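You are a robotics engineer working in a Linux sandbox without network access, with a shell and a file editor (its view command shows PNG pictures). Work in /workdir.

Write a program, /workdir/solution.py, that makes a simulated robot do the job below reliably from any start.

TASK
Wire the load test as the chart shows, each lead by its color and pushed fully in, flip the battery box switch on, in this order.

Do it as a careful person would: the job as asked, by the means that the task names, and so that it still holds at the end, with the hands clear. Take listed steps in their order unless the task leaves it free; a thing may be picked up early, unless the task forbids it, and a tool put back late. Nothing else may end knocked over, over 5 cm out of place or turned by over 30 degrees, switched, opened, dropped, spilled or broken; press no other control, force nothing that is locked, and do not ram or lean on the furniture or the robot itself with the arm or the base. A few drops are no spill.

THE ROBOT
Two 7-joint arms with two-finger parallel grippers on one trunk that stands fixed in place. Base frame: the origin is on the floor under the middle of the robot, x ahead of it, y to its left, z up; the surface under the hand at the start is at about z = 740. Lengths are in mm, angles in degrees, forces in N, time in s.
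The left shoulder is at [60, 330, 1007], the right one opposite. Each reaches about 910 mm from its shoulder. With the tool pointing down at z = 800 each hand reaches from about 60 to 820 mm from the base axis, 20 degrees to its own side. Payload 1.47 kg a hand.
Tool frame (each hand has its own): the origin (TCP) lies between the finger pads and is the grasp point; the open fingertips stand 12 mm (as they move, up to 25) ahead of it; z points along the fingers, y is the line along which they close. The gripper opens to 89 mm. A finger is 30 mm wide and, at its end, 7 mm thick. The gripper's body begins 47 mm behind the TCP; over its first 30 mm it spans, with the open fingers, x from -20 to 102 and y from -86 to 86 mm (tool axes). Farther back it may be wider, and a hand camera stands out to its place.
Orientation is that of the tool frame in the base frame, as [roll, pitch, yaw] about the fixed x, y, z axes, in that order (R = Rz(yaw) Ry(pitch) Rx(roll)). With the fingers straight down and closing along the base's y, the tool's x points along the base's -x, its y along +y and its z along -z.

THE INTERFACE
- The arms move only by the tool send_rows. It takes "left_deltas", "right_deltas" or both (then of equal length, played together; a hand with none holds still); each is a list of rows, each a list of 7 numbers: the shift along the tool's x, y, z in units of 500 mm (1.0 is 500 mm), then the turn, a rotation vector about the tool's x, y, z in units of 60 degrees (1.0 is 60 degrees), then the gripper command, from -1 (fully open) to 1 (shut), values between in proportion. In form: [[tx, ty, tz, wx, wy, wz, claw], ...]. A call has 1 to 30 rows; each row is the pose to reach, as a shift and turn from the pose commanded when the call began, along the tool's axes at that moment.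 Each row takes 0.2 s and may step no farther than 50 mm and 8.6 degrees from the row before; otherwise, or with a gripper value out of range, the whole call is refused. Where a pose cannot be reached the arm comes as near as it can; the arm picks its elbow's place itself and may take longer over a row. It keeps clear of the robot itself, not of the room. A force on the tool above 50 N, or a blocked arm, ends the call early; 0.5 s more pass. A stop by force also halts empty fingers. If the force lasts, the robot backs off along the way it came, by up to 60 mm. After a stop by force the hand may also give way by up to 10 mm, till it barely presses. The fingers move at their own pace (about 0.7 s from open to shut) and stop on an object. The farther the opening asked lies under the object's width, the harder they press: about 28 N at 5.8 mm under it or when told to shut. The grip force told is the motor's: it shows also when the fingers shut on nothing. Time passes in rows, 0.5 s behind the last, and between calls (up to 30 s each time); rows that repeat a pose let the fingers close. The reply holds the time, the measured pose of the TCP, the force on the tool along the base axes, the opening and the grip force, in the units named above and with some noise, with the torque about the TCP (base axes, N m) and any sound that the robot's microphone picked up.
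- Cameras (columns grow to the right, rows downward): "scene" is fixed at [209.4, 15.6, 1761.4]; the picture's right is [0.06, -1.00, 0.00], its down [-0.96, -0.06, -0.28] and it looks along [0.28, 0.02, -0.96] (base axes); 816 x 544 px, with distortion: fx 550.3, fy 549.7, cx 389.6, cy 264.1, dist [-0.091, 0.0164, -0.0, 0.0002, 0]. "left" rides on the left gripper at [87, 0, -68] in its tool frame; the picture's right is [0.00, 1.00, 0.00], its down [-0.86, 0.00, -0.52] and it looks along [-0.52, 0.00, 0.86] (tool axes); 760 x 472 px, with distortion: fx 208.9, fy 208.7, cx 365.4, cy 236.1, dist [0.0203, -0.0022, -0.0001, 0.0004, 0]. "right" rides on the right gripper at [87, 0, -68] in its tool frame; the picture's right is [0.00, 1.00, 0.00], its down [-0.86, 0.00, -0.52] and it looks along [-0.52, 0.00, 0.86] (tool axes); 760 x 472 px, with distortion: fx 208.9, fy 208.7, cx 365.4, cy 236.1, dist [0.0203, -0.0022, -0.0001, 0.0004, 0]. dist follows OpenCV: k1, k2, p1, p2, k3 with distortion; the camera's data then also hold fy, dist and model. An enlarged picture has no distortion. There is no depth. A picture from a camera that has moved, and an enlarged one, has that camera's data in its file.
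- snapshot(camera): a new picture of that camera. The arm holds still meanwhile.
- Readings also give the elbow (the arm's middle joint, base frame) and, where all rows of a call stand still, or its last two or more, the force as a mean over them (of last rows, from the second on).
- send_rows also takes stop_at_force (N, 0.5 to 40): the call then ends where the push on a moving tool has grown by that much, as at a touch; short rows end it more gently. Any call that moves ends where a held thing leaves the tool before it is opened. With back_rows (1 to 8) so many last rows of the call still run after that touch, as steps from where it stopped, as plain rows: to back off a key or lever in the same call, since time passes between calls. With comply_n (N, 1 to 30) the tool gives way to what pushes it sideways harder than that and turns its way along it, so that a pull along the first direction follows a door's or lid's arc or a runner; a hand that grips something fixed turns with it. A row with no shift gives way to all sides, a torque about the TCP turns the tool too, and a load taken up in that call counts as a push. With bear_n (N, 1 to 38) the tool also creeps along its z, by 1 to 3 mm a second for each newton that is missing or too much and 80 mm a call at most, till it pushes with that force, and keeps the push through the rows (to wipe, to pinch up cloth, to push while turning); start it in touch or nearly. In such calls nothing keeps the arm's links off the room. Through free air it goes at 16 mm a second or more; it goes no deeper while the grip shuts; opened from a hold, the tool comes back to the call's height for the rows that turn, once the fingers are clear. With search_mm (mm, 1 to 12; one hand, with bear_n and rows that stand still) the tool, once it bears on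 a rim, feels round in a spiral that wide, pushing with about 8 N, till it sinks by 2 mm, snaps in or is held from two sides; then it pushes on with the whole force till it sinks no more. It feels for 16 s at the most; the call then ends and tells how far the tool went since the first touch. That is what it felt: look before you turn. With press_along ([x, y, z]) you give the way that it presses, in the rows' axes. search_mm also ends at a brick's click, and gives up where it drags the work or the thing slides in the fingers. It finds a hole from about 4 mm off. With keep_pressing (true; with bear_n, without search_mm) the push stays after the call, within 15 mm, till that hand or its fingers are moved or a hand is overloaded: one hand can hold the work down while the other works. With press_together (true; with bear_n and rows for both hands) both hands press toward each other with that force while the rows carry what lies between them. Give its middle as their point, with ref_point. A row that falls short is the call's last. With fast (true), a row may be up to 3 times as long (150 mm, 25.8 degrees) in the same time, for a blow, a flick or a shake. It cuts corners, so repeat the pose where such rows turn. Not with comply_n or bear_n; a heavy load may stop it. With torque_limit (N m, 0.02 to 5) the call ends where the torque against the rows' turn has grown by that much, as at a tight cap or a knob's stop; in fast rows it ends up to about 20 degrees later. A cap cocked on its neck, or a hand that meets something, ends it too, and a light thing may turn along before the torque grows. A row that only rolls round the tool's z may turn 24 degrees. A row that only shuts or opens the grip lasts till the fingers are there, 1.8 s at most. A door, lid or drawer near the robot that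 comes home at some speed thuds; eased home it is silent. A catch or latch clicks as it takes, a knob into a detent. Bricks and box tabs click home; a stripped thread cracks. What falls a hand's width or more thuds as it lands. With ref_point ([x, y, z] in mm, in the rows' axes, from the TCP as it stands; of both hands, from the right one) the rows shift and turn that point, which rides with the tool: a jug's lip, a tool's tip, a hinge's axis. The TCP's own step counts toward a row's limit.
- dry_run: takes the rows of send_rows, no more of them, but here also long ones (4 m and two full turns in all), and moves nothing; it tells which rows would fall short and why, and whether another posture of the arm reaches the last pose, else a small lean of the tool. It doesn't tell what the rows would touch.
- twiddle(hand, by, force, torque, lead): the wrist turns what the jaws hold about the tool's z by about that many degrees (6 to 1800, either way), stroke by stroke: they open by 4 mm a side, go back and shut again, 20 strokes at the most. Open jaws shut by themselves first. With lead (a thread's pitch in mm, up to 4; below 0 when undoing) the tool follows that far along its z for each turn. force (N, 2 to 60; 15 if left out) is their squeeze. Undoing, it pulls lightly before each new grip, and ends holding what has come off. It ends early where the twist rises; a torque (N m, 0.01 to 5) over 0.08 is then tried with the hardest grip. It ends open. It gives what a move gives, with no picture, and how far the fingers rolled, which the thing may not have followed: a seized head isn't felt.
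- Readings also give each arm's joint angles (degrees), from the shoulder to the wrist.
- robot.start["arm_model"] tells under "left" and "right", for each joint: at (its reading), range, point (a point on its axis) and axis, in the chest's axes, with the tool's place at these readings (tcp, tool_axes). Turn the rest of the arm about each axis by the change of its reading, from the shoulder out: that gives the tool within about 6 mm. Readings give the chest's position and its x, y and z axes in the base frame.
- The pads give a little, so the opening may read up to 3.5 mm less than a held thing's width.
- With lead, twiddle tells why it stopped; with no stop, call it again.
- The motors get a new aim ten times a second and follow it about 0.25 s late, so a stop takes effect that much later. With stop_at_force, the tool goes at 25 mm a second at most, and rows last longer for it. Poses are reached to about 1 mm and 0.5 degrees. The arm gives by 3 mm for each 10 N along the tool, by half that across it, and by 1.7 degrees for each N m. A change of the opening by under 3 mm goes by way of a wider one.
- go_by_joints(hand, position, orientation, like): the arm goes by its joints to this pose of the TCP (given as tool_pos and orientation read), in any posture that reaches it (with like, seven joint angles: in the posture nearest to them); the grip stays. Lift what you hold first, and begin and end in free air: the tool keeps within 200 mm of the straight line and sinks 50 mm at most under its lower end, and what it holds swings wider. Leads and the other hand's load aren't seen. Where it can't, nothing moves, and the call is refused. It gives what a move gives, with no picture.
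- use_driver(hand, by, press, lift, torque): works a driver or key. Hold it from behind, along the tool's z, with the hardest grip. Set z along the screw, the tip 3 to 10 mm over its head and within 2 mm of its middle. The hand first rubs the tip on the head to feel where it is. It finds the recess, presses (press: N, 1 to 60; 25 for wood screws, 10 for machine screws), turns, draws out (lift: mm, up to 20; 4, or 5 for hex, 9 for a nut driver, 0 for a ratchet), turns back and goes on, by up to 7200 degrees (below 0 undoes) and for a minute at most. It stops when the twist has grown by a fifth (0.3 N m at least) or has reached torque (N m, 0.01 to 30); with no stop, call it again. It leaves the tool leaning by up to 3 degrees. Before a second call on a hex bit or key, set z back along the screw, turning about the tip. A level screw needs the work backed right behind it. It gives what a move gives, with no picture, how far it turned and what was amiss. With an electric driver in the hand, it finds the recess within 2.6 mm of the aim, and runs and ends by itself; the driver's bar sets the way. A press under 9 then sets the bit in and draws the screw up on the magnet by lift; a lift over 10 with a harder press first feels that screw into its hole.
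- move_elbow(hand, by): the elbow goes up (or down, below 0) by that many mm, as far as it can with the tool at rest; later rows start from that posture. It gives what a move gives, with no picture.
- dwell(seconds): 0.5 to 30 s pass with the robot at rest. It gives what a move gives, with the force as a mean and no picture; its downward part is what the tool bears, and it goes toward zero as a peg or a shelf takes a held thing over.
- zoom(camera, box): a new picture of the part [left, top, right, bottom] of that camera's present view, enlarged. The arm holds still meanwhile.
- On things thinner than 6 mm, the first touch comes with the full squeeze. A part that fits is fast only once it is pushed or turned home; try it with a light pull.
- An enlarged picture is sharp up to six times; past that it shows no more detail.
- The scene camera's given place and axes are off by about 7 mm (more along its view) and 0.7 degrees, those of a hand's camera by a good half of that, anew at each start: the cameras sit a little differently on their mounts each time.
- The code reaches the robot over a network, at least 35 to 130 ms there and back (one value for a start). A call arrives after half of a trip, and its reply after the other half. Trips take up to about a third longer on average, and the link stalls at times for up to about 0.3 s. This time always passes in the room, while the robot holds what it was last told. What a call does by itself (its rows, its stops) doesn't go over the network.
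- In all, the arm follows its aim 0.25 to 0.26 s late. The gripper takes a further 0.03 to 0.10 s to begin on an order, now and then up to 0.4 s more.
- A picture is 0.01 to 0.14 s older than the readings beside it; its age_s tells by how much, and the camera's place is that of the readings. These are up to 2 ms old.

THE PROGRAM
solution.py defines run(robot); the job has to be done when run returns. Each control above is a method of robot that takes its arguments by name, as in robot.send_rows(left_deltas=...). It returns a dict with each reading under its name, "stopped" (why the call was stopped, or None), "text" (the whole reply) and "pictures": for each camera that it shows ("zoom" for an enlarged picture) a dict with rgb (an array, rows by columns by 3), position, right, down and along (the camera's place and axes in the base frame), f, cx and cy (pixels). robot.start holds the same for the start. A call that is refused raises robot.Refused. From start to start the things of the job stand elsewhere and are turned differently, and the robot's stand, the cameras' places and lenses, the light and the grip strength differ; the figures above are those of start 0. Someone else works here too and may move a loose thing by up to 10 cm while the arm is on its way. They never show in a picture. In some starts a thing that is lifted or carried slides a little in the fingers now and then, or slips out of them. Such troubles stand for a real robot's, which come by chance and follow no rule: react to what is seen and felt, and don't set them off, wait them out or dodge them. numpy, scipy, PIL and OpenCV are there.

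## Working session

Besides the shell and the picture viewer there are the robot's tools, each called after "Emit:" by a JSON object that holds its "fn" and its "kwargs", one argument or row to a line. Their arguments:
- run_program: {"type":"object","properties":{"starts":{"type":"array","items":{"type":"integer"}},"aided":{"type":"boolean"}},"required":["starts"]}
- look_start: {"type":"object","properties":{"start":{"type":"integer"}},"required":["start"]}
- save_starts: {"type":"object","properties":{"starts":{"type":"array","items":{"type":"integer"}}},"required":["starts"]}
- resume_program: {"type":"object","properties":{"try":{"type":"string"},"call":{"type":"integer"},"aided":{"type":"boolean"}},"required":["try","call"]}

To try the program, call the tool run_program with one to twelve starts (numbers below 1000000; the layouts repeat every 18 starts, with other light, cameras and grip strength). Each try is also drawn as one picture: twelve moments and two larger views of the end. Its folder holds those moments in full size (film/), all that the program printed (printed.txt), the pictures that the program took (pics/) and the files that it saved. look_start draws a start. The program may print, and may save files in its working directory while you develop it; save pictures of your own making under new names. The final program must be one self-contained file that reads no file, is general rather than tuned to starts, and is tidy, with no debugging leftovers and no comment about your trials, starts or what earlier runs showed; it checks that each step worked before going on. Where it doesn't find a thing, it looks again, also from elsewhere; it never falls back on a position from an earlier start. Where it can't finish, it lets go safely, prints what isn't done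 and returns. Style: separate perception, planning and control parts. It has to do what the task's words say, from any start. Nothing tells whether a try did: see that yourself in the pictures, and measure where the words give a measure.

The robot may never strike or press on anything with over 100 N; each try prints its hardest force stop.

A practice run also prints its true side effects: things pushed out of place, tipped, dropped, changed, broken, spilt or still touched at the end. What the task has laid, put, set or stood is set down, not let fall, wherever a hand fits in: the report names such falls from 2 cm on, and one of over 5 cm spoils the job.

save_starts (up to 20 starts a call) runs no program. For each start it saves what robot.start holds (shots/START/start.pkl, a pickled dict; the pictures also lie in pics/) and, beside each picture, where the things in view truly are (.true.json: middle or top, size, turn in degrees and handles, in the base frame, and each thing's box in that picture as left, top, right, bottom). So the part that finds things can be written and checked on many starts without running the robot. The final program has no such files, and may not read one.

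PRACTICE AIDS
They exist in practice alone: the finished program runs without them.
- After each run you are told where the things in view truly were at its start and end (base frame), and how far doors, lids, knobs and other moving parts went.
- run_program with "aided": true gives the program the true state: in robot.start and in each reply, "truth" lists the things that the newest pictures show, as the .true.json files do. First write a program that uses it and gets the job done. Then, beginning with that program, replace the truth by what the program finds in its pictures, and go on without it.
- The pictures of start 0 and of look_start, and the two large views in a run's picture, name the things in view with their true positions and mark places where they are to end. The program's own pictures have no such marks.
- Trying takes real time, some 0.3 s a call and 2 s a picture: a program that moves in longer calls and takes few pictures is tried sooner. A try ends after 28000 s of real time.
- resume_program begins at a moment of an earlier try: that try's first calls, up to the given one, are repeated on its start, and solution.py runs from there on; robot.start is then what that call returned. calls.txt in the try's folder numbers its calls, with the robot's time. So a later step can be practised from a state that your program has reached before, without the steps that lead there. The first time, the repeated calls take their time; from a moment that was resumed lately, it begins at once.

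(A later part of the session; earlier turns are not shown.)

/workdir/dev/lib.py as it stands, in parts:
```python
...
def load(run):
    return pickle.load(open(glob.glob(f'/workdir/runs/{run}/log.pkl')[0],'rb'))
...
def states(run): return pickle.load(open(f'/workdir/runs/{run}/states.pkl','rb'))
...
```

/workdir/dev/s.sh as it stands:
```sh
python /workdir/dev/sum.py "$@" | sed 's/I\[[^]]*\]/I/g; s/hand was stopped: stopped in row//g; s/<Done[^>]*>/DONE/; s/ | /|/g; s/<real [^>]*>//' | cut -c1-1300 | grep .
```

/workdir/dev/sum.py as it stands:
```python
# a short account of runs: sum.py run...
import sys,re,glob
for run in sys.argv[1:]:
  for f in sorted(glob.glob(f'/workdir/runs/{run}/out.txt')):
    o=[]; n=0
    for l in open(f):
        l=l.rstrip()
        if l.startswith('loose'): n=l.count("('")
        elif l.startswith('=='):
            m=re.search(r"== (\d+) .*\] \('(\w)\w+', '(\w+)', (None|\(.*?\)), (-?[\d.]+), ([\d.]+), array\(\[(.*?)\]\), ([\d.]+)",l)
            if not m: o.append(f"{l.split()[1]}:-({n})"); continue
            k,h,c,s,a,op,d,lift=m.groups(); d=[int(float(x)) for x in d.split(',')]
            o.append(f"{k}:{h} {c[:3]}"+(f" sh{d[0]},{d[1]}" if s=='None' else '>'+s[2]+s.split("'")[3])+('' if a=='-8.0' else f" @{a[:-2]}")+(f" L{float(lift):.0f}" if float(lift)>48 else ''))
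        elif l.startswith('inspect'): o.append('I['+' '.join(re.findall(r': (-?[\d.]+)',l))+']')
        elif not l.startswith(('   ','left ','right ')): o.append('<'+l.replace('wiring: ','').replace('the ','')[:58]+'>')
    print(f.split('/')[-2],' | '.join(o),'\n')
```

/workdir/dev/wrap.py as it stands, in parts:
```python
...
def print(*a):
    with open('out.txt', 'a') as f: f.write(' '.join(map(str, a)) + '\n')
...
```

View /workdir/tmp/m.png

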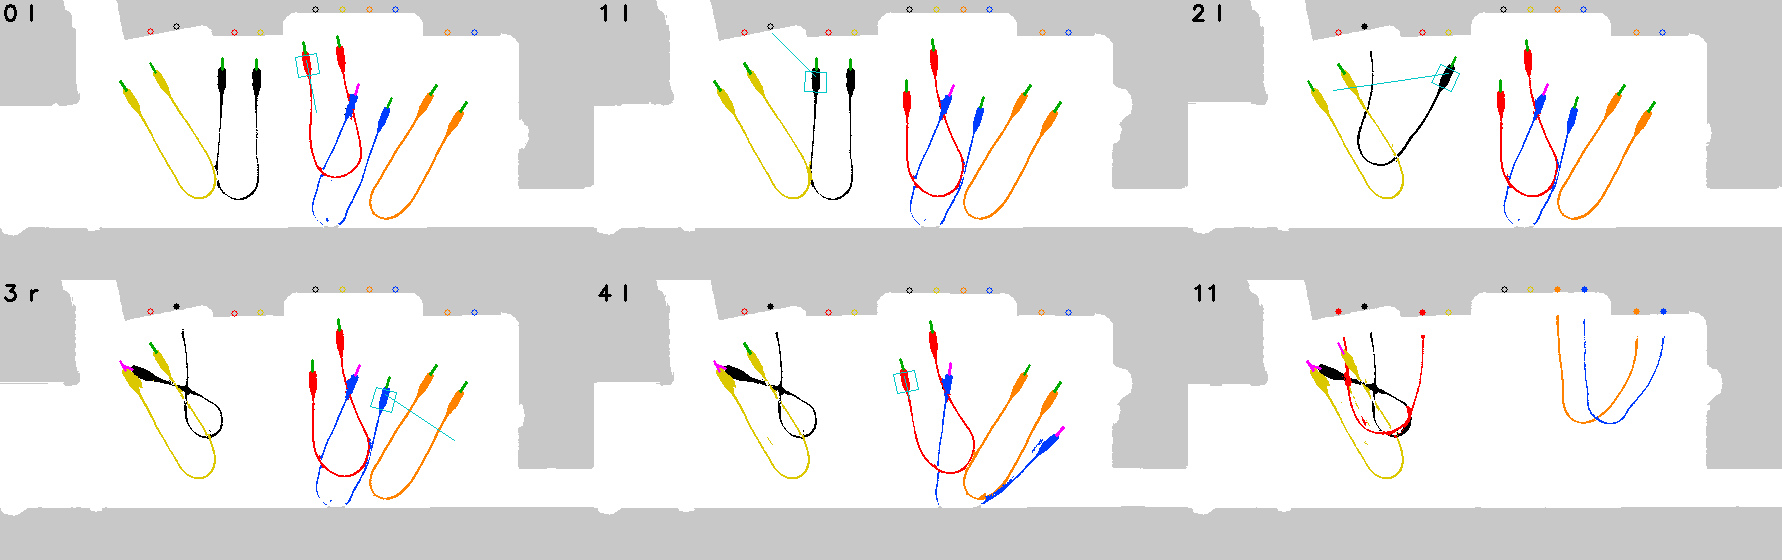

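```bash
cd /workdir && grep -n "loose" runs/017_start93/out.txt | cut -c1-400 | sed -n '1,22p'; cat dev/mm.py; cat dev/wrap.py
```

```text
7:loose [('red', [-42.0, -50.0, 6.0], 9, 0, 0.93), ('red', [-51.0, 1.0, 6.0], 10, 0, 0.92), ('black', [-76.0, 75.0, 6.0], -1, 0, 0.84), ('black', [-75.0, 127.0, 6.0], -1, 0, 0.82), ('yellow', [-106.0, 266.0, 6.0], 31, 0, 0.81), ('yellow', [-80.0, 221.0, 6.0], 30, 0, 0.81), ('orange', [-112.0, -180.0, 6.0], -30, 0, 0.94), ('orange', [-138.0, -226.0, 6.0], -30, 0, 0.93), ('blue', [-133.0, -117.0, 6.
16:loose [('red', [-109.0, -9.0, 6.0], 2, 0, 0.91), ('red', [-48.0, -50.0, 6.0], 5, 0, 0.89), ('black', [-76.0, 127.0, 6.0], -1, 0, 0.83), ('black', [-77.0, 75.0, 6.0], -1, 0, 0.82), ('yellow', [-80.0, 221.0, 6.0], 30, 0, 0.81), ('yellow', [-106.0, 266.0, 6.0], 31, 0, 0.81), ('orange', [-112.0, -180.0, 6.0], -30, 0, 0.94), ('orange', [-138.0, -226.0, 6.0], -30, 0, 0.94), ('blue', [-133.0, -117.0, 
28:loose [('red', [-48.0, -49.0, 6.0], 5, 0, 0.91), ('red', [-109.0, -9.0, 6.0], 2, 0, 0.89), ('black', [-71.0, 70.0, 6.0], -26, 0, 0.85), ('yellow', [-80.0, 220.0, 6.0], 31, 0, 0.79), ('yellow', [-106.0, 266.0, 6.0], 31, 0, 0.77), ('orange', [-138.0, -226.0, 6.0], -30, 0, 0.94), ('orange', [-112.0, -181.0, 6.0], -30, 0, 0.93), ('blue', [-133.0, -117.0, 6.0], -15, 0, 0.88), ('blue', [-113.0, -69.0
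37:loose [('red', [-109.0, -9.0, 6.0], 2, 0, 0.92), ('red', [-47.0, -50.0, 6.0], 5, 0, 0.91), ('black', [-99.0, 251.0, 6.0], 69, 0, 0.8), ('yellow', [-80.0, 221.0, 6.0], 30, 0, 0.81), ('yellow', [-106.0, 266.0, 6.0], 29, 0, 0.76), ('orange', [-138.0, -225.0, 6.0], -30, 0, 0.94), ('orange', [-112.0, -181.0, 6.0], -30, 0, 0.92), ('blue', [-133.0, -117.0, 6.0], -15, 0, 0.88), ('blue', [-114.0, -69.0,
46:loose [('red', [-106.0, -6.0, 6.0], 11, 0, 0.85), ('red', [-50.0, -48.0, 6.0], 8, 0, 0.83), ('black', [-98.0, 253.0, 3.0], 68, -10, 0.76), ('yellow', [-80.0, 221.0, 6.0], 30, 0, 0.82), ('yellow', [-107.0, 266.0, 6.0], 30, 0, 0.77), ('orange', [-112.0, -180.0, 6.0], -30, 0, 0.93), ('orange', [-138.0, -226.0, 6.0], -30, 0, 0.91), ('blue', [-202.0, -226.0, 6.0], -43, 0, 0.94), ('blue', [-113.0, -7
55:loose [('red', [-49.0, -47.0, 6.0], 10, 0, 0.9), ('red', [-117.0, -1.0, 6.0], 15, 0, 0.85), ('black', [-99.0, 251.0, 6.0], 67, -8, 0.76), ('yellow', [-80.0, 221.0, 6.0], 30, 0, 0.8), ('yellow', [-107.0, 267.0, 6.0], 30, 0, 0.77), ('orange', [-138.0, -225.0, 6.0], -30, 0, 0.94), ('orange', [-112.0, -181.0, 6.0], -30, 0, 0.92), ('blue', [-202.0, -226.0, 6.0], -43, 0, 0.92), ('blue', [-115.0, -71.
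67:loose [('red', [-49.0, -47.0, 6.0], 10, 0, 0.92), ('red', [-117.0, -1.0, 6.0], 15, 0, 0.91), ('black', [-99.0, 251.0, 6.0], 69, 0, 0.77), ('yellow', [-80.0, 221.0, 6.0], 30, 0, 0.81), ('yellow', [-107.0, 266.0, 6.0], 30, 0, 0.76), ('orange', [-64.0, -164.0, 6.0], -2, 0, 0.92), ('blue', [-201.0, -227.0, 6.0], -48, 0, 0.93), ('blue', [-114.0, -71.0, 6.0], -6, 0, 0.84)]
79:loose [('red', [-49.0, -47.0, 6.0], 9, 0, 0.9), ('red', [-116.0, -1.0, 6.0], 15, 0, 0.86), ('black', [-99.0, 251.0, 6.0], 68, -7, 0.76), ('yellow', [-80.0, 221.0, 6.0], 30, 0, 0.81), ('yellow', [-107.0, 267.0, 6.0], 30, 0, 0.77), ('blue', [-199.0, -227.0, 6.0], -54, 0, 0.91), ('blue', [-114.0, -71.0, 6.0], -5, 0, 0.82)]
91:loose [('red', [-67.0, -36.0, 6.0], -61, 0, 0.91), ('black', [-97.0, 252.0, 5.0], 69, -6, 0.74), ('yellow', [-107.0, 267.0, 6.0], 30, 0, 0.77), ('yellow', [-79.0, 220.0, 6.0], 31, 0, 0.75), ('blue', [-198.0, -227.0, 6.0], -54, 0, 0.93), ('blue', [-115.0, -70.0, 6.0], -6, 0, 0.9)]
103:loose [('black', [-97.0, 252.0, 6.0], 69, 0, 0.78), ('yellow', [-79.0, 221.0, 6.0], 29, 0, 0.86), ('yellow', [-105.0, 267.0, 6.0], 30, 0, 0.84), ('blue', [-199.0, -227.0, 6.0], -54, 0, 0.92), ('blue', [-114.0, -71.0, 6.0], -7, 0, 0.89)]
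115:loose [('black', [-97.0, 252.0, 4.0], 70, -5, 0.76), ('yellow', [-79.0, 221.0, 6.0], 30, 0, 0.81), ('yellow', [-106.0, 267.0, 6.0], 30, 0, 0.79), ('blue', [-200.0, -239.0, 6.0], -90, 0, 0.83)]
128:loose [('black', [-97.0, 251.0, 6.0], 70, 0, 0.75), ('yellow', [-80.0, 221.0, 6.0], 30, 0, 0.78), ('yellow', [-107.0, 267.0, 6.0], 30, 0, 0.78)]
135:loose [('black', [-98.0, 251.0, 6.0], 70, 0, 0.76), ('yellow', [-79.0, 221.0, 6.0], 30, 0, 0.78), ('yellow', [-107.0, 267.0, 6.0], 30, 0, 0.77)]
141:loose [('black', [-97.0, 253.0, 6.0], 72, 0, 0.79), ('yellow', [-79.0, 221.0, 2.0], 28, 6, 0.83), ('yellow', [-106.0, 267.0, 6.0], 30, 0, 0.76)]
149:loose [('black', [-97.0, 252.0, 5.0], 71, -5, 0.78), ('yellow', [-107.0, 267.0, 6.0], 30, 0, 0.77), ('yellow', [-79.0, 221.0, 6.0], 32, 0, 0.72)]
155:loose [('black', [-97.0, 252.0, 6.0], 73, 0, 0.74), ('yellow', [-79.0, 221.0, 6.0], 30, 0, 0.83), ('yellow', [-106.0, 267.0, 6.0], 30, 0, 0.77)]
161:loose [('black', [-97.0, 251.0, 6.0], 69, 0, 0.79), ('yellow', [-107.0, 267.0, 6.0], 30, 0, 0.92), ('yellow', [-79.0, 222.0, 6.0], 30, 0, 0.77)]
169:loose [('black', [-97.0, 252.0, 5.0], 70, -5, 0.78), ('yellow', [-80.0, 221.0, 6.0], 30, 0, 0.79), ('yellow', [-107.0, 267.0, 6.0], 30, 0, 0.77)]
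175:loose [('black', [-98.0, 252.0, 6.0], 68, -9, 0.74), ('yellow', [-107.0, 267.0, 6.0], 30, 0, 0.77), ('yellow', [-80.0, 220.0, 6.0], 29, 0, 0.76)]
181:loose [('black', [-97.0, 252.0, 6.0], 70, 0, 0.78), ('yellow', [-107.0, 267.0, 6.0], 30, 0, 0.78), ('yellow', [-80.0, 221.0, 6.0], 30, 0, 0.77)]
# montage of maps: mm.py run:k,k run:k ...
exec(open('/workdir/dev/lib.py').read())
F=[(a.split(':')[0],int(k)) for a in sys.argv[1:] for k in a.split(':')[1].split(',')]
mont([cv2.imread(glob.glob(f'/workdir/runs/*start{r}/map{k:02d}.png')[-1])[...,::-1].copy() for r,k in F],'/workdir/tmp/m.png',3,594,280)

# ---- development recorder (not part of the final program)
import pickle as _pickle, time as _time
_run = run
class _Recorder:
    def __init__(s, robot):
        s._r = robot; s.start = robot.start; s.Refused = robot.Refused; s.log = [dict(call='start', kw={}, reply=s._slim(robot.start))]
    def _slim(s, r):
        d = {k: v for k, v in r.items() if k != 'pictures'}
        d['pictures'] = {c: {k: (cv2.imencode('.png', np.asarray(v), [cv2.IMWRITE_PNG_COMPRESSION, 1])[1] if k == 'rgb' else v) for k, v in p.items()} for c, p in r.get('pictures', {}).items()}
        return d
    def __getattr__(s, name):
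        f = getattr(s._r, name)
        def call(**kw):
            r = f(**kw); s.log.append(dict(call=name, kw=kw, reply=s._slim(r))); return r
        return call
def print(*a):
    with open('out.txt', 'a') as f: f.write(' '.join(map(str, a)) + '\n')
def truth(c=''):
    T = next((e['reply']['truth'] for e in REC.log[::-1] if e['reply'].get('truth')), [])
    return [(t['name'].split()[0], t['centre'], t['yaw'] - 90, t['tilt']) for t in T if 'plug' in t['name'] and t['name'].startswith(c)]
_COL=dict(red=(255,0,0),black=(0,0,0),yellow=(220,200,0),orange=(255,130,0),blue=(0,60,255))
_STATES=[]
def note(job, planner, move):
    R=planner.relief; im=np.full(R.points.shape,255,np.uint8); im[R.room<=0]=200
    for c in ['black','red','yellow','orange','blue']: im[(R.girth[c]>0.2)&(R.room>2)]=_COL[c]
    px=lambda p:tuple(int(round(v)) for v in ((np.asarray(p)[:2]-R.low[:2])/R.CELL)[::-1])
    for b in planner.boxes.values():
        for s,(lab,_) in zip(b.sockets,SOCKETS[b.name]): cv2.circle(im,px(s),3,_COL[COLOUR_OF[b.name,lab]],-1 if (b.name,lab) in job.wired else 1)
    for p in planner.loose: cv2.line(im,px(p.at(11.)),px(p.at(27.)),(0,170,0) if planner.firm_grasps(p) else (255,0,255),2)
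    if move:
        g=move.grasp; cv2.polylines(im,[np.int32([px(g.place+heading(g.yaw)*a*15+heading(g.yaw+90)*b*(g.opening/2+7)) for a,b in((1,1),(1,-1),(-1,-1),(-1,1))])],True,(0,200,200),1)
        cv2.line(im,px(g.plug.centre),px(move.goal.centre),(0,200,200),1)
    im=im[::-1,::-1].copy(); cv2.putText(im,f"{len(_STATES)} {move.hand[0] if move else ''}",(3,20),0,0.7,(0,0,0),2)
    cv2.imwrite(f'map{len(_STATES):02d}.png',im[...,::-1])
    print('==',len(_STATES),'call',len(REC.log),'t',max(h.reading['t'] for h in job.hands.values()),planner.orders()[:1],move and (move.hand,move.goal.colour,move.socket,float(move.grasp.along),move.grasp.opening,(move.goal.centre-move.grasp.plug.centre).round(),float(move.lift),move.back),[(p.colour,list(d)) for p,d in planner.covers.items() if d])
    _STATES.append(dict(call=len(REC.log),wired=set(job.wired),boxes={n:(b.middle,b.yaw) for n,b in planner.boxes.items()},mounts={n:h.mount for n,h in job.hands.items()},joints={n:h.joints for n,h in job.hands.items()},centre=job.lookout.centre))
    _pickle.dump(_STATES,open('states.pkl','wb'))
def run(robot):
    global REC
    np.set_printoptions(precision=2, suppress=True, linewidth=200)
    REC = _Recorder(robot); t = _time.time(); c = _time.process_time()
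    try: _run(REC)
    except Exception:
        import traceback; print(traceback.format_exc()); raise RuntimeError('see out.txt') from None
    finally:
        _pickle.dump(REC.log, open('log.pkl', 'wb')); print('real', round(_time.time() - t), 'cpu', round(_time.process_time() - c))
```

```bash
cd /workdir && grep -n "^==" runs/017_start93/out.txt | cut -c1-330 | sed -n '1,14p'; sh dev/s.sh '017*' | cut -c1-900
```

```text
8:== 0 call 44 t 61.4 [('black', 'orange', 'blue', 'red', 'yellow')] ('left', 'red', None, -8.0, 18.0, array([-79., -16.,   0.]), 18.0, 0.0) [('blue', ['red'])]
17:== 1 call 70 t 109.0 [('black', 'orange', 'blue', 'red', 'yellow')] ('left', 'black', ('battery', '-'), -8.0, 18.0, array([64., 65., 36.]), 42.0, 0.0) [('blue', ['red'])]
29:== 2 call 103 t 165.3 [('black', 'orange', 'blue', 'red', 'yellow')] ('left', 'black', None, -8.0, 18.0, array([-25., 171.,   0.]), 36.0, 0.0) [('black', ['yellow']), ('yellow', ['black']), ('blue', ['red'])]
38:== 3 call 129 t 219.0 [('black', 'orange', 'blue', 'red', 'yellow')] ('right', 'blue', None, -8.0, 18.0, array([ -69., -104.,    0.]), 18.0, 0.0) [('yellow', ['black']), ('blue', ['red'])]
47:== 4 call 155 t 269.8 [('black', 'orange', 'blue', 'red', 'yellow')] ('left', 'red', None, -8.0, 18.0, array([-32.,  -8.,   0.]), 18.0, 0.0) [('yellow', ['black']), ('blue', ['red'])]
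56:== 5 call 181 t 320.8 [('black', 'orange', 'blue', 'red', 'yellow')] ('right', 'orange', ('load', '+'), -8.0, 18.0, array([118.,  14.,  36.]), 42.0, 0.0) [('yellow', ['black']), ('blue', ['red'])]
68:== 6 call 213 t 380.5 [('orange', 'black', 'blue', 'red', 'yellow')] ('right', 'orange', ('converter', 'OUT+'), -8.0, 18.0, array([78., 70., 36.]), 42.0, 0.0) [('black', ['yellow']), ('yellow', ['black']), ('blue', ['orange']), ('blue', ['red'])]
80:== 7 call 245 t 441.8 [('red', 'black', 'yellow', 'blue')] ('left', 'red', ('battery', '+'), -8.0, 18.0, array([ 97., 233.,  36.]), 42.0, 0.0) [('black', ['yellow']), ('yellow', ['black']), ('blue', ['red'])]
92:== 8 call 278 t 509.6 [('red', 'black', 'yellow', 'blue')] ('right', 'red', ('ammeter', 'IN'), -8.0, 18.0, array([ 46., 145.,  36.]), 42.0, 0.0) [('black', ['red']), ('yellow', ['red', 'black'])]
104:== 9 call 311 t 573.8 [('black', 'yellow', 'blue')] ('right', 'blue', ('converter', 'OUT-'), -8.0, 18.0, array([127., -63.,  36.]), 42.0, 0.0) [('black', ['red']), ('yellow', ['black', 'red'])]
116:== 10 call 344 t 634.4 [('blue', 'black', 'yellow')] ('right', 'blue', ('load', '-'), -8.0, 18.0, array([180., -12.,  36.]), 42.0, 0.0) [('black', ['red']), ('yellow', ['black', 'red'])]
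129:== 11 call 377 t 698.0 [('black', 'yellow')] None [('black', ['red']), ('yellow', ['black', 'red'])]
136:== 12 call 401 t 743.3 [('black', 'yellow')] None [('black', ['red', 'yellow']), ('yellow', ['black', 'red'])]
142:== 13 call 415 t 765.5 [('black', 'yellow')] None [('black', ['red']), ('yellow', ['black', 'red'])]
017_start100 0:l bla sh0,-89|1:r blu sh-37,8|2:r ora>cOUT+|3:r ora>l+|4:l bla sh-94,-48|5:r blu>l-|6:l blu>cOUT-|7:l red sh-86,16 @-43|8:l yel sh-112,24|9:l red>b+|10:l bla sh-46,-80|11:l red>aIN|12:l bla>cIN-|13:l bla>b- L48|14:l yel>aOUT|15:l yel>cIN+ L48|I|DONE| 
017_start104 0:l red sh-59,-16|1:l yel sh-93,-72|2:r ora sh-42,-40 @-43|3:r ora sh-7,-24|4:r blu>l-|5:r blu>cOUT-|6:r ora>cOUT+|7:r ora>l+|8:l bla sh-156,8|9:l bla sh-23,-24|10:l yel sh-49,8|11:l red>b+|12:l red>aIN|13:l bla sh-119,-16|14:l yel>aOUT|15:l yel sh-62,-32 @10 L66|16:l yel>cIN+|17:l bla>b-|18:r bla>cIN-|I|DONE| 
017_start107 0:l red sh-105,8|1:l bla>b-|2:r bla>cIN-|3:l yel sh-32,24|4:l red>b+|5:r red>aIN|6:l yel>aOUT|7:l yel>cIN+|8:r blu sh-30,16|9:r blu sh-78,24|10:r ora>cOUT+|11:r ora>l+|12:r blu>l-|13:l blu>cOUT-|I|DONE| 
017_start90 0:l red sh-93,40|1:l bla>b-|2:r bla>cIN-|3:l yel sh-123,8|4:l red>b+|5:r red>aIN|6:r blu sh-60,24|7:r ora>cOUT+|8:r ora>l+|9:r blu>l-|10:l blu>cOUT-|11:l yel>aOUT|12:l yel>cIN+ L48|I|DONE| 
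017_start91 0:r red sh-107,8|1:l bla>b-|2:r bla>cIN-|3:l yel sh-125,24|4:l red>aIN|5:r red>b+ L48|6:r blu sh-143,16|7:r ora sh-77,-40|8:r blu>l-|9:r blu>cOUT-|10:r yel>aOUT|11:r yel>cIN+ L52|12:r ora>cOUT+ L60|13:r ora>l+|I|DONE| 
017_start92 0:r blu sh-18,89|1:l red sh-108,-40|2:l red sh-131,-16|3:l yel sh-80,0|4:l bla>b-|5:r bla>cIN-|6:r blu sh-127,24|7:r ora>cOUT+|8:r ora>l+|9:r blu>l-|10:l blu>cOUT-|11:l yel>aOUT|12:l yel>cIN+ L48|13:l red>aIN|14:r red sh-31,56 @-75|<right  7 (right hand): for>|I|15:r red sh-31,48 @-43|16:l red>b+|I|DONE| 
017_start93 0:l red sh-79,-16|1:l bla>b-|2:l bla sh-25,171|3:r blu sh-69,-104|4:l red sh-32,-8|5:r ora>l+|6:r ora>cOUT+|7:l red>b+|8:r red>aIN|9:r blu>cOUT-|10:r blu>l-|11:-(3)|I|12:-(3)|13:-(3)|<no plug was found that can be taken>|I|14:-(3)|15:-(3)|16:-(3)|<no plug was found that can be taken>|I|17:-(3)|18:-(3)|19:-(3)|<no plug was found that can be taken>|<Not done: yellow plug is not in ammeter OUT.>|<Not done: yellow plug is not in converter IN+.>|<Not done: black plug is not in converter IN-.>|<Not done: switch is not on.>| 
017_start95 0:l bla sh-32,53|1:r blu sh-29,0|2:r blu sh-77,24|3:r ora>cOUT+|4:r ora>l+|5:r blu>l-|6:l blu>cOUT-|7:l red sh-160,-24|8:l red sh-51,-24|9:l yel>cIN+|10:l yel>aOUT|11:l bla>b-|12:l bla>cIN- @-14|13:l red>aIN|14:l red>b+|I|DONE| 
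017_start96 0:r blu sh-106,16|1:r blu sh-52,16|2:r ora>cOUT+|3:r ora>l+|4:r blu>l-|5:l blu>cOUT-|6:l yel sh-139,-144|7:l red sh-132,0|8:l bla>b-|9:r bla>cIN-|10:l yel sh-98,-32|11:r red sh-44,-16|12:l yel>aOUT @-14|13:l yel>cIN+|14:l red>aIN|15:r red>b+|I|DONE| 
017_start97 0:l red sh-142,56|1:l red sh-121,48|2:l bla>b-|3:l bla>cIN-|4:l yel>aOUT|5:l yel>cIN+ L48|6:l red>b+|7:r red>aIN|8:r ora sh-111,-24|9:r blu>l-|10:l blu>cOUT-|11:r ora>cOUT+ @-14|<right  4 (right hand): hel>|I|12:r ora>cOUT+ @-9|13:r ora>l+|I|DONE| 
```

```bash
cd /workdir && grep -n -B8 -A32 "^wiring" runs/017_start97/out.txt | grep -v "box " | cut -c1-220; echo; grep -n -B4 -A3 "^wiring" runs/017_start92/out.txt | grep -v "box " | cut -c1-260; sed -n '/def trace/,$p' src/12_leads.py
```

```text
134-loose [('orange', [-117.0, -263.0, 6.0], 10, 0, 0.98), ('orange', [-170.0, -231.0, 6.0], 4, 0, 0.97)]
135-== 11 call 389 t 691.5 [('orange',)] ('right', 'orange', ('converter', 'OUT+'), -14.0, 14.5, array([160., 137.,  36.]), 42.0, 2.53171890864207) []
136-   close (array([0.16, 0.34, 0.  ]), np.float64(0.2))
137-   touch 0.1 [ 0.1 -1.2  1.4]
138-   gap 10.9 0
139-   line up [0.19 0.16 0.  ] [ 0.    0.   -0.15] 10.9
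140-   a 11.7 [-1.33 -1.12  0.9 ]
141:wiring: the right hand was stopped: stopped in row 4 (right hand): the held thing left the tool; the commanded pose is now the measured one
146-inspect {('battery', '+'): -0.4, ('battery', '-'): -0.4, ('ammeter', 'IN'): -1.4, ('ammeter', 'OUT'): -0.4, ('converter', 'IN-'): -0.8, ('converter', 'IN+'): -0.8, ('converter', 'OUT+'): 5.2, ('converter', 'OUT-'): -
147-loose [('orange', [-112.0, -266.0, 6.0], -37, 0, 0.88)]
148-== 12 call 432 t 767.2 [('orange',)] ('right', 'orange', ('converter', 'OUT+'), -9.0, 22.0, array([ 5., -0.,  0.]), 42.0, 0.0) []
149-   close (array([-0.58, -0.34,  0.  ]), np.float64(0.0))
150-   gap 10.9 0
151-   b 0.1 [-11.93  -2.48   3.64] ['heard: snap'] 10.9
156-loose [('orange', [-112.0, -266.0, 6.0], -37, 0, 0.88)]
157-== 13 call 457 t 802.5 [('orange',)] ('right', 'orange', ('load', '+'), -8.0, 18.0, array([107.,  58.,  36.]), 45.0, 0.0) []
158-   close (array([-0.18, -0.07,  0.  ]), np.float64(0.1))
159-   touch 0.1 [-0.8  0.3  0.3]
160-   gap 10.8 0
161-   line up [-0.69  0.72  0.  ] [ 0.07  0.44 -0.15] 10.8
162-   a 11.1 [-2.53 -0.3   0.43]
163-   b -0.3 [-11.6    0.11   2.68] ['heard: snap'] 10.8
168-inspect {('battery', '+'): -0.6, ('battery', '-'): -0.4, ('ammeter', 'IN'): -0.8, ('ammeter', 'OUT'): -0.4, ('converter', 'IN-'): -0.6, ('converter', 'IN+'): -0.4, ('converter', 'OUT+'): -0.4, ('converter', 'OUT-'): 
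169-   press 88.6 [-0.4 -0.3  1.9] ['heard: snap', 'heard: click']
170-   press 88.9 [-0.4  0.5  0.4] ['heard: snap', 'heard: click']
171-Done: all ten plugs are in, and the switch is on.
172-real 1778 cpu 94

161-loose [('red', [-99.0, -123.0, 6.0], -11, -8, 0.93)]
162-== 14 call 482 t 846.6 [('red',)] ('right', 'red', None, -75.0, 11.0, array([-31.,  56.,  -1.]), 8.0, 0.0) []
163-   close (array([0., 0., 0.]), np.float64(0.0))
164-   gap 2.3 -52
165:wiring: the right hand was stopped: stopped in row 7 (right hand): the force on the tool changed by as much as was asked; the commanded pose now lies on the row's line, as far along as the tool got
    def trace(self, plug, length):
        """Places along the cable behind a plug, each with the way toward the plug.

        Many ways are followed at once, since another lead may hide the cable for a stretch."""
        girth = self.girth[plug.colour].clip(np.where(self.crossed, -0.3, -3.0), 1.5)
        turns = np.arange(-24.0, 25.0, 4.0)
        ways, merits = np.array([[[*plug.at(PLUG_TAIL)[:2], plug.yaw]]]), np.zeros((1, 1))
        best, best_merit = ways[0], 0.0
        for _ in range(int(length / TRACK_STEP)):
            yaws = ways[:, -1, 2:] + turns
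            places = ways[:, -1:, :2] - TRACK_STEP * np.stack([np.cos(np.radians(yaws)), np.sin(np.radians(yaws))], -1)
            ends = np.dstack([places, yaws]).reshape(-1, 3)
            merit = (merits[:, -1:] + self.at(girth, places) - 0.0015 * turns ** 2).ravel()
            ranked = np.argsort(-merit)
            ranked = ranked[merit[ranked] > merits.max(axis=1)[ranked // len(turns)] - 7]
            kept = ranked[np.sort(np.unique(np.rint(ends[ranked] / [2, 2, 8]), axis=0, return_index=True)[1])[:60]]
            if not len(kept):
                break
            ways = np.concatenate([ways[kept // len(turns)], ends[kept, None]], axis=1)
            merits = np.concatenate([merits[kept // len(turns)], merit[kept, None]], axis=1)
            if merits[0, -1] > best_merit:
                best, best_merit = ways[0], merits[0, -1]
        track, level = [], plug.at(PLUG_TAIL)[2]
        for x, y, yaw in best[1:]:
            if self.at(girth, (x, y)) > 0:
                level += np.clip(TABLE + self.at(self.height[plug.colour], (x, y)) - level, -1.5, 1.5)
            track.append((np.array([x, y, level]), yaw))
        return track

    def breaks(self, colour, track):
        """The steps of a track at which nearly all views show the cable broken off, as it is under another."""
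        if not track:
            return []
        strips = np.concatenate([lattice(place, heading(yaw + 90), np.arange(-4, 4.1, 0.8),
                                         heading(yaw), (1.5, 0.5, -0.5, -1.5)) for place, yaw in track])
        broken = seen = np.zeros(len(track))
        for view in self.views:
            clear = np.all(view.view.shows(strips) & (view.view.sample(strips, view.open) > 0.5), axis=1)
            gaps = ndimage.binary_opening(clear & ~np.any(view.read(strips, [colour])[0] > 0, axis=1), np.ones(3))
            broken, seen = broken + ndimage.binary_dilation(gaps, np.ones(11))[2::4], seen + clear[2::4]
        return np.flatnonzero(broken >= 0.8 * seen.clip(2))
```

```bash
cd /workdir && python dev/mm.py 92:12,13,14,15,16 97:12
```

```text
(no output)
```

View /workdir/tmp/m.png

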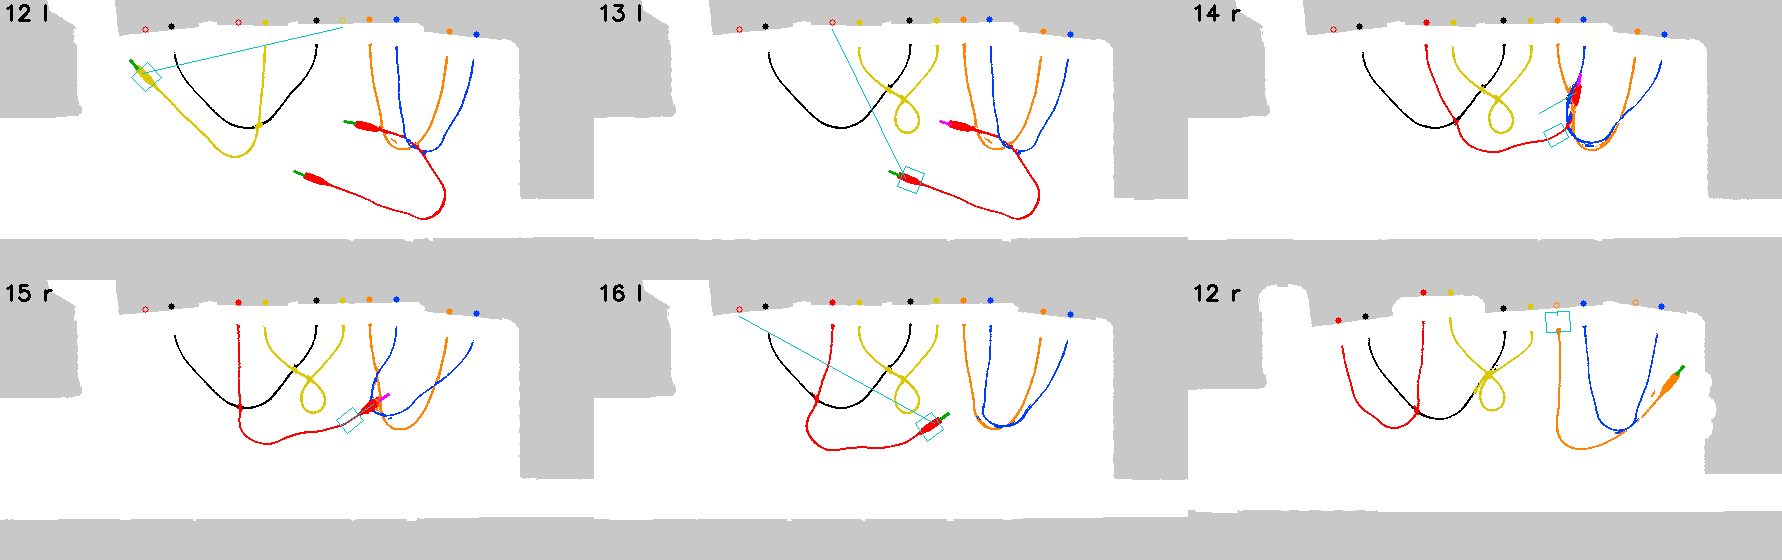

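```bash
cd /workdir && cat src/30_hand.py; cat dev/evalp.py | head -30; grep -h "^==" runs/01[047]*/out.txt | python -c "
import sys,re
n=0
for l in sys.stdin:
    m=re.search(r'(\[\((?:.(?!\[\())*\]\)\]|\[\])\s*$',l)
    n+=1
print(n)"
```

```text
# ======================================================================================
# 4. Control
# ======================================================================================

class Setback(Exception):
    """A step did not work."""


class Hand:
    """One arm with its gripper and its camera."""

    def __init__(self, robot, name):
        start = robot.start
        self.robot, self.name, self.reading = robot, name, start
        self.arm = Arm(start["arm_model"][name], start["chest position"], start["chest axes"])
        self.aim = self.pose
        self.opening = self.gap
        self.mount = np.zeros(6)
        self.heard = []
        self._first = (self.pose, View(start["pictures"][name]))

    def _read(self, key):
        return np.array(self.reading[f"{self.name}_{key}"], float)

    @property
    def pose(self):
        return self._read("tool_pos"), Rotation.from_euler("xyz", self._read("orientation"), degrees=True).as_matrix()

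    @property
    def joints(self):
        return self._read("joint angles")

    @property
    def force(self):
        return self._read("mean force" if f"{self.name}_mean force" in self.reading else "wrist_force")

    @property
    def gap(self):
        return float(self._read("finger_gap"))

    @property
    def fingers(self):
        """The corners of a block round each finger."""
        place, axes = self.pose
        return [place + np.array([[x, side * (self.gap / 2 + y), z] for x in (-17, 17)
                                  for y, z in ((-1.5, 27), (9, 27), (-1.5, -20), (22, -20))]) @ axes.T for side in (-1, 1)]

    def _take(self, reading):
        self.reading = reading
        self.heard += [line for line in reading["text"].split("\n") if line.startswith("heard")]

    def has_heard(self, sound):
        return any(sound in line for line in self.heard)

    def move(self, *poses, opening=None, stride=35.0, rest=0, **options):
        """Go straight through the poses, stride mm a row; tell why it stopped, if it did."""
        self.opening = self.opening if opening is None else opening
        claw = float(np.clip(1 - 2 * self.opening / FULL_GAP, -1, 1))
        way = []
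        for start, end in zip((self.aim,) + poses, poses or (self.aim,)):
            way += between(start, end, stride)
        way += way[-1:] * rest
        for first in range(0, len(way), 30):
            place, axes = self.aim
            rows = [[*map(float, axes.T @ (p - place) / 500), *map(float, turn_vector(axes.T @ a) / 60), claw]
                    for p, a in way[first:first + 30]]
            self._take(self.robot.send_rows(**{f"{self.name}_deltas": rows}, **options))
            self.aim = way[first:first + 30][-1]
            if self.reading["stopped"] or "bear_n" in options:
                self.aim = self.pose
                return self.reading["stopped"]
        return None

    def go(self, *poses, **options):
        """A move through free air."""
        stopped = self.move(*poses, **options)
        if stopped:
            raise Setback(f"the {self.name} hand was stopped: {stopped}")

    def shifted(self, shift):
        return self.aim[0] + shift, self.aim[1]

    def settle(self, *poses, **options):
        """A move through free air that ends at rest; later moves count from where it truly ends."""
        self.go(*poses, rest=2, **options)
        self.aim = self.pose

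    def take_posture(self, pose, like=Arm.ELBOW_OUT):
        """Go to a pose in free air, in a posture like the given one."""
        joints = self.arm.follow(like, [pose])
        self.reading = self.robot.go_by_joints(
            hand=self.name, position=pose[0].tolist(), like=(like if joints is None else joints).tolist(),
            orientation=Rotation.from_matrix(pose[1]).as_euler("xyz", degrees=True).tolist())
        self.aim = pose if norm(pose[0] - self.pose[0]) < 5 else self.pose

    def snapshot(self):
        return View(self.robot.snapshot(camera=self.name)["pictures"][self.name], self.mount)

    def zoom(self, points):
        """An enlarged picture that holds these points."""
        (place, axes), first = self._first
        pixels = View(first.picture, self.mount).pixels((points - self.pose[0]) @ self.pose[1] @ axes.T + place)
        frame = np.array(first.rgb.shape[1::-1], float)
        size = frame * np.clip((np.ptp(pixels, axis=0) / frame).max(), 1 / 6, 1.0)
        corner = np.clip((pixels.min(axis=0) + pixels.max(axis=0) - size) / 2, 0, frame - size)
        return self.zoom_box((*corner, *(corner + size)))

    def zoom_past_fingers(self):
        """An enlarged picture of the part of the view that the fingers leave free."""
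        first = self._first[1]
        half = 1.08 * first.focal[0]
        return self.zoom_box((first.centre[0] - half, 0, first.centre[0] + half, 2 * half * len(first.rgb) / len(first.rgb[0])))

    def zoom_box(self, box):
        reply = self.robot.zoom(camera=self.name, box=[int(round(edge)) for edge in box])
        return View(reply["pictures"]["zoom"], self.mount)


# perception against truth for the states of a run: evalp.py run [states]
exec(open('/workdir/dev/lib.py').read())
def relief_at(L,S):
    I,boxes,V=survey_at(L,S); c=S['centre']
    return I,boxes,Relief(V,c+[-380,-430,0],c+[40,460,0])
if __name__=='__main__':
    run=sys.argv[1]; L=load(run); SS=states(run); ims=[]
    for k in (map(int,sys.argv[2].split(',')) if len(sys.argv)>2 else range(len(SS))):
        S=SS[k]; t=time.time(); I,boxes,R=relief_at(L,S); t1=time.time()-t
        seated=[seated_plug(boxes,COLOUR_OF[s],s) for s in S['wired']]
        T={tuple(p.centre):p for i in I for p in tplugs(L,i)}.values()
        T=[p for p in T if all(norm(p.centre-q.centre)>5 for q in seated)]
        F=[p for c in CHART if set(CHART[c])-S['wired'] for p in R.plugs(c,9,seated)]
        o=[]
        for p in F:
            q=min([q for q in T if q.colour==p.colour],key=lambda q:norm(q.centre-p.centre),default=None)
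            e=norm(q.centre-p.centre) if q else 99
            o.append(f"{p.colour[:3]}{p.q:.2f}"+(f"!{e:.0f}/{wrap(p.yaw-q.yaw) if q else 0:.0f}" if e>3 or abs(wrap(p.yaw-q.yaw))>3 else ''))
        miss={q.colour for q in T if not any(p.colour==q.colour and norm(p.centre-q.centre)<6 for p in F)}
        print(k,' '.join(o),'MISS' if miss else '',miss or '',f'{t1:.1f}+{time.time()-t-t1:.1f}s',flush=True); ims.append(draw(R)[0])
    mont(ims[:12],'/workdir/tmp/m.png',3,594,280)
660
```

```bash
cd /workdir && cat > tmp/mut.py <<'E'
import glob,re,pickle,ast
import numpy as np
for d in sorted(glob.glob('runs/01[47]*')):
    S=pickle.load(open(d+'/states.pkl','rb')); o=[]
    for l in open(d+'/out.txt'):
        if not l.startswith('=='): continue
        k=int(l.split()[1]); C=re.findall(r"\('(\w+)', \[([^\]]*)\]\)",l)
        E={(a,b) for a,bs in C for b in re.findall(r'\w+',bs)}
        M={tuple(sorted(e)) for e in E if e[::-1] in E}
        col={("battery","+"):'red',("ammeter","IN"):'red',("battery","-"):'black',("converter","IN-"):'black',("ammeter","OUT"):'yellow',("converter","IN+"):'yellow',("converter","OUT+"):'orange',("load","+"):'orange',("converter","OUT-"):'blue',("load","-"):'blue'}
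        W={col[s] for s in S[k]['wired']}
        for m in M: o.append(f"{k}:{m[0][:3]}/{m[1][:3]}"+('w' if W&set(m) else ''))
    if o: print(d[5:],int(d.split('start')[1])%18,' '.join(o))
E
python tmp/mut.py; sed -n '/^def lead_at/,/^def held_plug/p' src/12_leads.py; cat src/20_arm.py | sed -n '1,60p'; cat dev/resume.py
```

```text
017_start100 10 0:bla/red
017_start92 2 0:blu/red
017_start93 3 2:bla/yelw 6:bla/yelw 7:bla/yelw 12:bla/yelw 15:bla/yelw 18:bla/yelw
017_start95 5 0:bla/yel
def lead_at(view, plug, place, yaw):
    """The plug, if a close view shows its cable running through a place; else None."""
    stretch = place + np.outer(np.arange(-14, 6), heading(yaw))
    return plug if np.mean(view.read(stretch[None], [plug.colour]) > -1.5) >= 0.4 else None


def slid_onto_edges(view, plug, edges, outwards, along, across):
    """The plug, slid along and across itself to where its colour ends at these edge points; or None."""
    rgb = np.float32(view.rgb)
    image = -np.log(rgb.max(axis=-1) + 15) if plug.colour == "black" else np.float32(colour_masks(rgb)[plug.colour])
    image = cv2.GaussianBlur(image, (0, 0), 1.5)
    shifts = lattice(np.zeros(3), heading(plug.yaw + 90), np.arange(-across, across + 0.1, 0.15),
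                     plug.axis, np.arange(*along, 0.2))
    match = sum(weight * view.sample(edge + step * outward + shifts, image) for edge, outward in zip(edges, outwards)
                for step, weight in ((-2.0, 0.3), (-0.3, 0.7), (0.3, -0.7), (1.0, -0.3))) / len(edges)
    if match.max() < 0.25:
        return None
    return Plug(plug.colour, plug.centre + shifts.reshape(-1, 3)[match.argmax()], plug.yaw, plug.pitch)


def held_plug(view, plug):
# ======================================================================================
# 3. Planning
# ======================================================================================

class Arm:
    """An arm's kinematics, to foresee where the joints go as the tool moves."""

    ELBOW_OUT = np.array([-50.0, 52.0, 80.0, 115.0, -60.0, 62.0, -125.0])

    def __init__(self, model, chest, chest_axes):
        chest, chest_axes = np.asarray(chest, float), np.asarray(chest_axes, float)
        self.rest, self.limits = np.array(model["at"], float), np.array(model["range"], float)
        self.points = chest + np.array(model["point"]) @ chest_axes
        self.axes = np.array(model["axis"]) @ chest_axes
        self.tool = (chest + np.array(model["tcp"]) @ chest_axes, (np.array(model["tool_axes"]) @ chest_axes).T)

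    def chain(self, joints):
        """The tool's pose, and a point and the axis of each joint."""
        turn, shift, points, axes = np.eye(3), np.zeros(3), [], []
        for point, axis, change in zip(self.points, self.axes, joints - self.rest):
            points.append(turn @ point + shift)
            axes.append(turn @ axis)
            own = turn_matrix(axis * change)
            shift, turn = shift + turn @ (point - own @ point), turn @ own
        return (turn @ self.tool[0] + shift, turn @ self.tool[1]), np.array(points), np.array(axes)

    def _toward(self, joints, goal):
        """The least change of the free joints that brings the tool toward a pose."""
        pose, points, axes = self.chain(joints)
        rates = np.vstack([np.radians(np.cross(axes, pose[0] - points)).T, 5 * axes.T])
        miss = np.concatenate([goal[0] - pose[0], 5 * turn_vector(goal[1] @ pose[1].T)])
        low, high = self.limits.T + np.array([[2.0], [-2.0]])
        for _ in range(2):
            moved = joints + rates.T @ np.linalg.solve(rates @ rates.T + 0.05 * np.eye(6), miss)
            stuck = ((moved < low) & (joints <= low)) | ((moved > high) & (joints >= high))
            if not stuck.any():
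                break
            rates = rates * ~stuck
        return np.clip(moved, low, high), norm(miss)

    def follow(self, joints, poses):
        """The joints after straight moves through the poses; None where the arm can't follow."""
        for goal in poses:
            for pose in between(self.chain(joints)[0], goal, 40.0, 10.0) + [goal] * 3:
                joints, miss = self._toward(joints, pose)
            if miss > 1.0 or joints[3] < 32.0:
                return None
        return joints

    def posture_for(self, joints, poses):
        """The joints at the first pose from which the arm can follow the rest; or None.

        Where the present posture won't do, one is found by going backward from a good one at the end."""
        for seed, way in ((joints, poses[:1]), (self.ELBOW_OUT, poses[::-1]), (self.ELBOW_OUT, poses[:1])):
            first = self.follow(seed, way)
            if first is not None and self.follow(first, poses[1:]) is not None:
                return first
        return None


# builds solution.py to resume a run just before the survey of a state: resume.py run state
exec(open('/workdir/dev/lib.py').read())
run,k=sys.argv[1],int(sys.argv[2]); S=states(run)[k]; L=load(run)
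src=''.join(open(f).read() for f in sorted(glob.glob('/workdir/src/*.py')))+open('/workdir/dev/wrap.py').read()
src+=f'''
_S=_pickle.loads({pickle.dumps(dict(boxes={n:(b[0].tolist(),float(b[1])) for n,b in S['boxes'].items()},mounts={n:m.tolist() for n,m in S['mounts'].items()},centre=S['centre'].tolist(),wired=S['wired']))!r})
def _find(self):
    self.boxes={{n:Box(n,np.array(b[0]),b[1]) for n,b in _S['boxes'].items()}}; self.homes=dict(self.boxes); self.centre=np.array(_S['centre'])
    for (n,h),own in zip(self.hands.items(),(list(SOCKETS)[:2],list(SOCKETS)[2:])):
        h.mount=np.array(_S['mounts'][n])
        for b in own: self.prints[b]=print_on_front(self._sight(h,self.boxes[b],0,8,290)[0],self.boxes[b])[0]
        self.park(h)
Lookout.find_boxes=_find
_init=Job.__init__
def _new(self,robot): robot.start['pictures']={{n:robot.snapshot(camera=n)['pictures'][n] for n in SIDE}}; _init(self,robot); self.wired=set(_S['wired']); self.history.rounds=2
Job.__init__=_new
'''
open('/workdir/solution.py','w').write(src); print('resume at call',S['call']-1)
```

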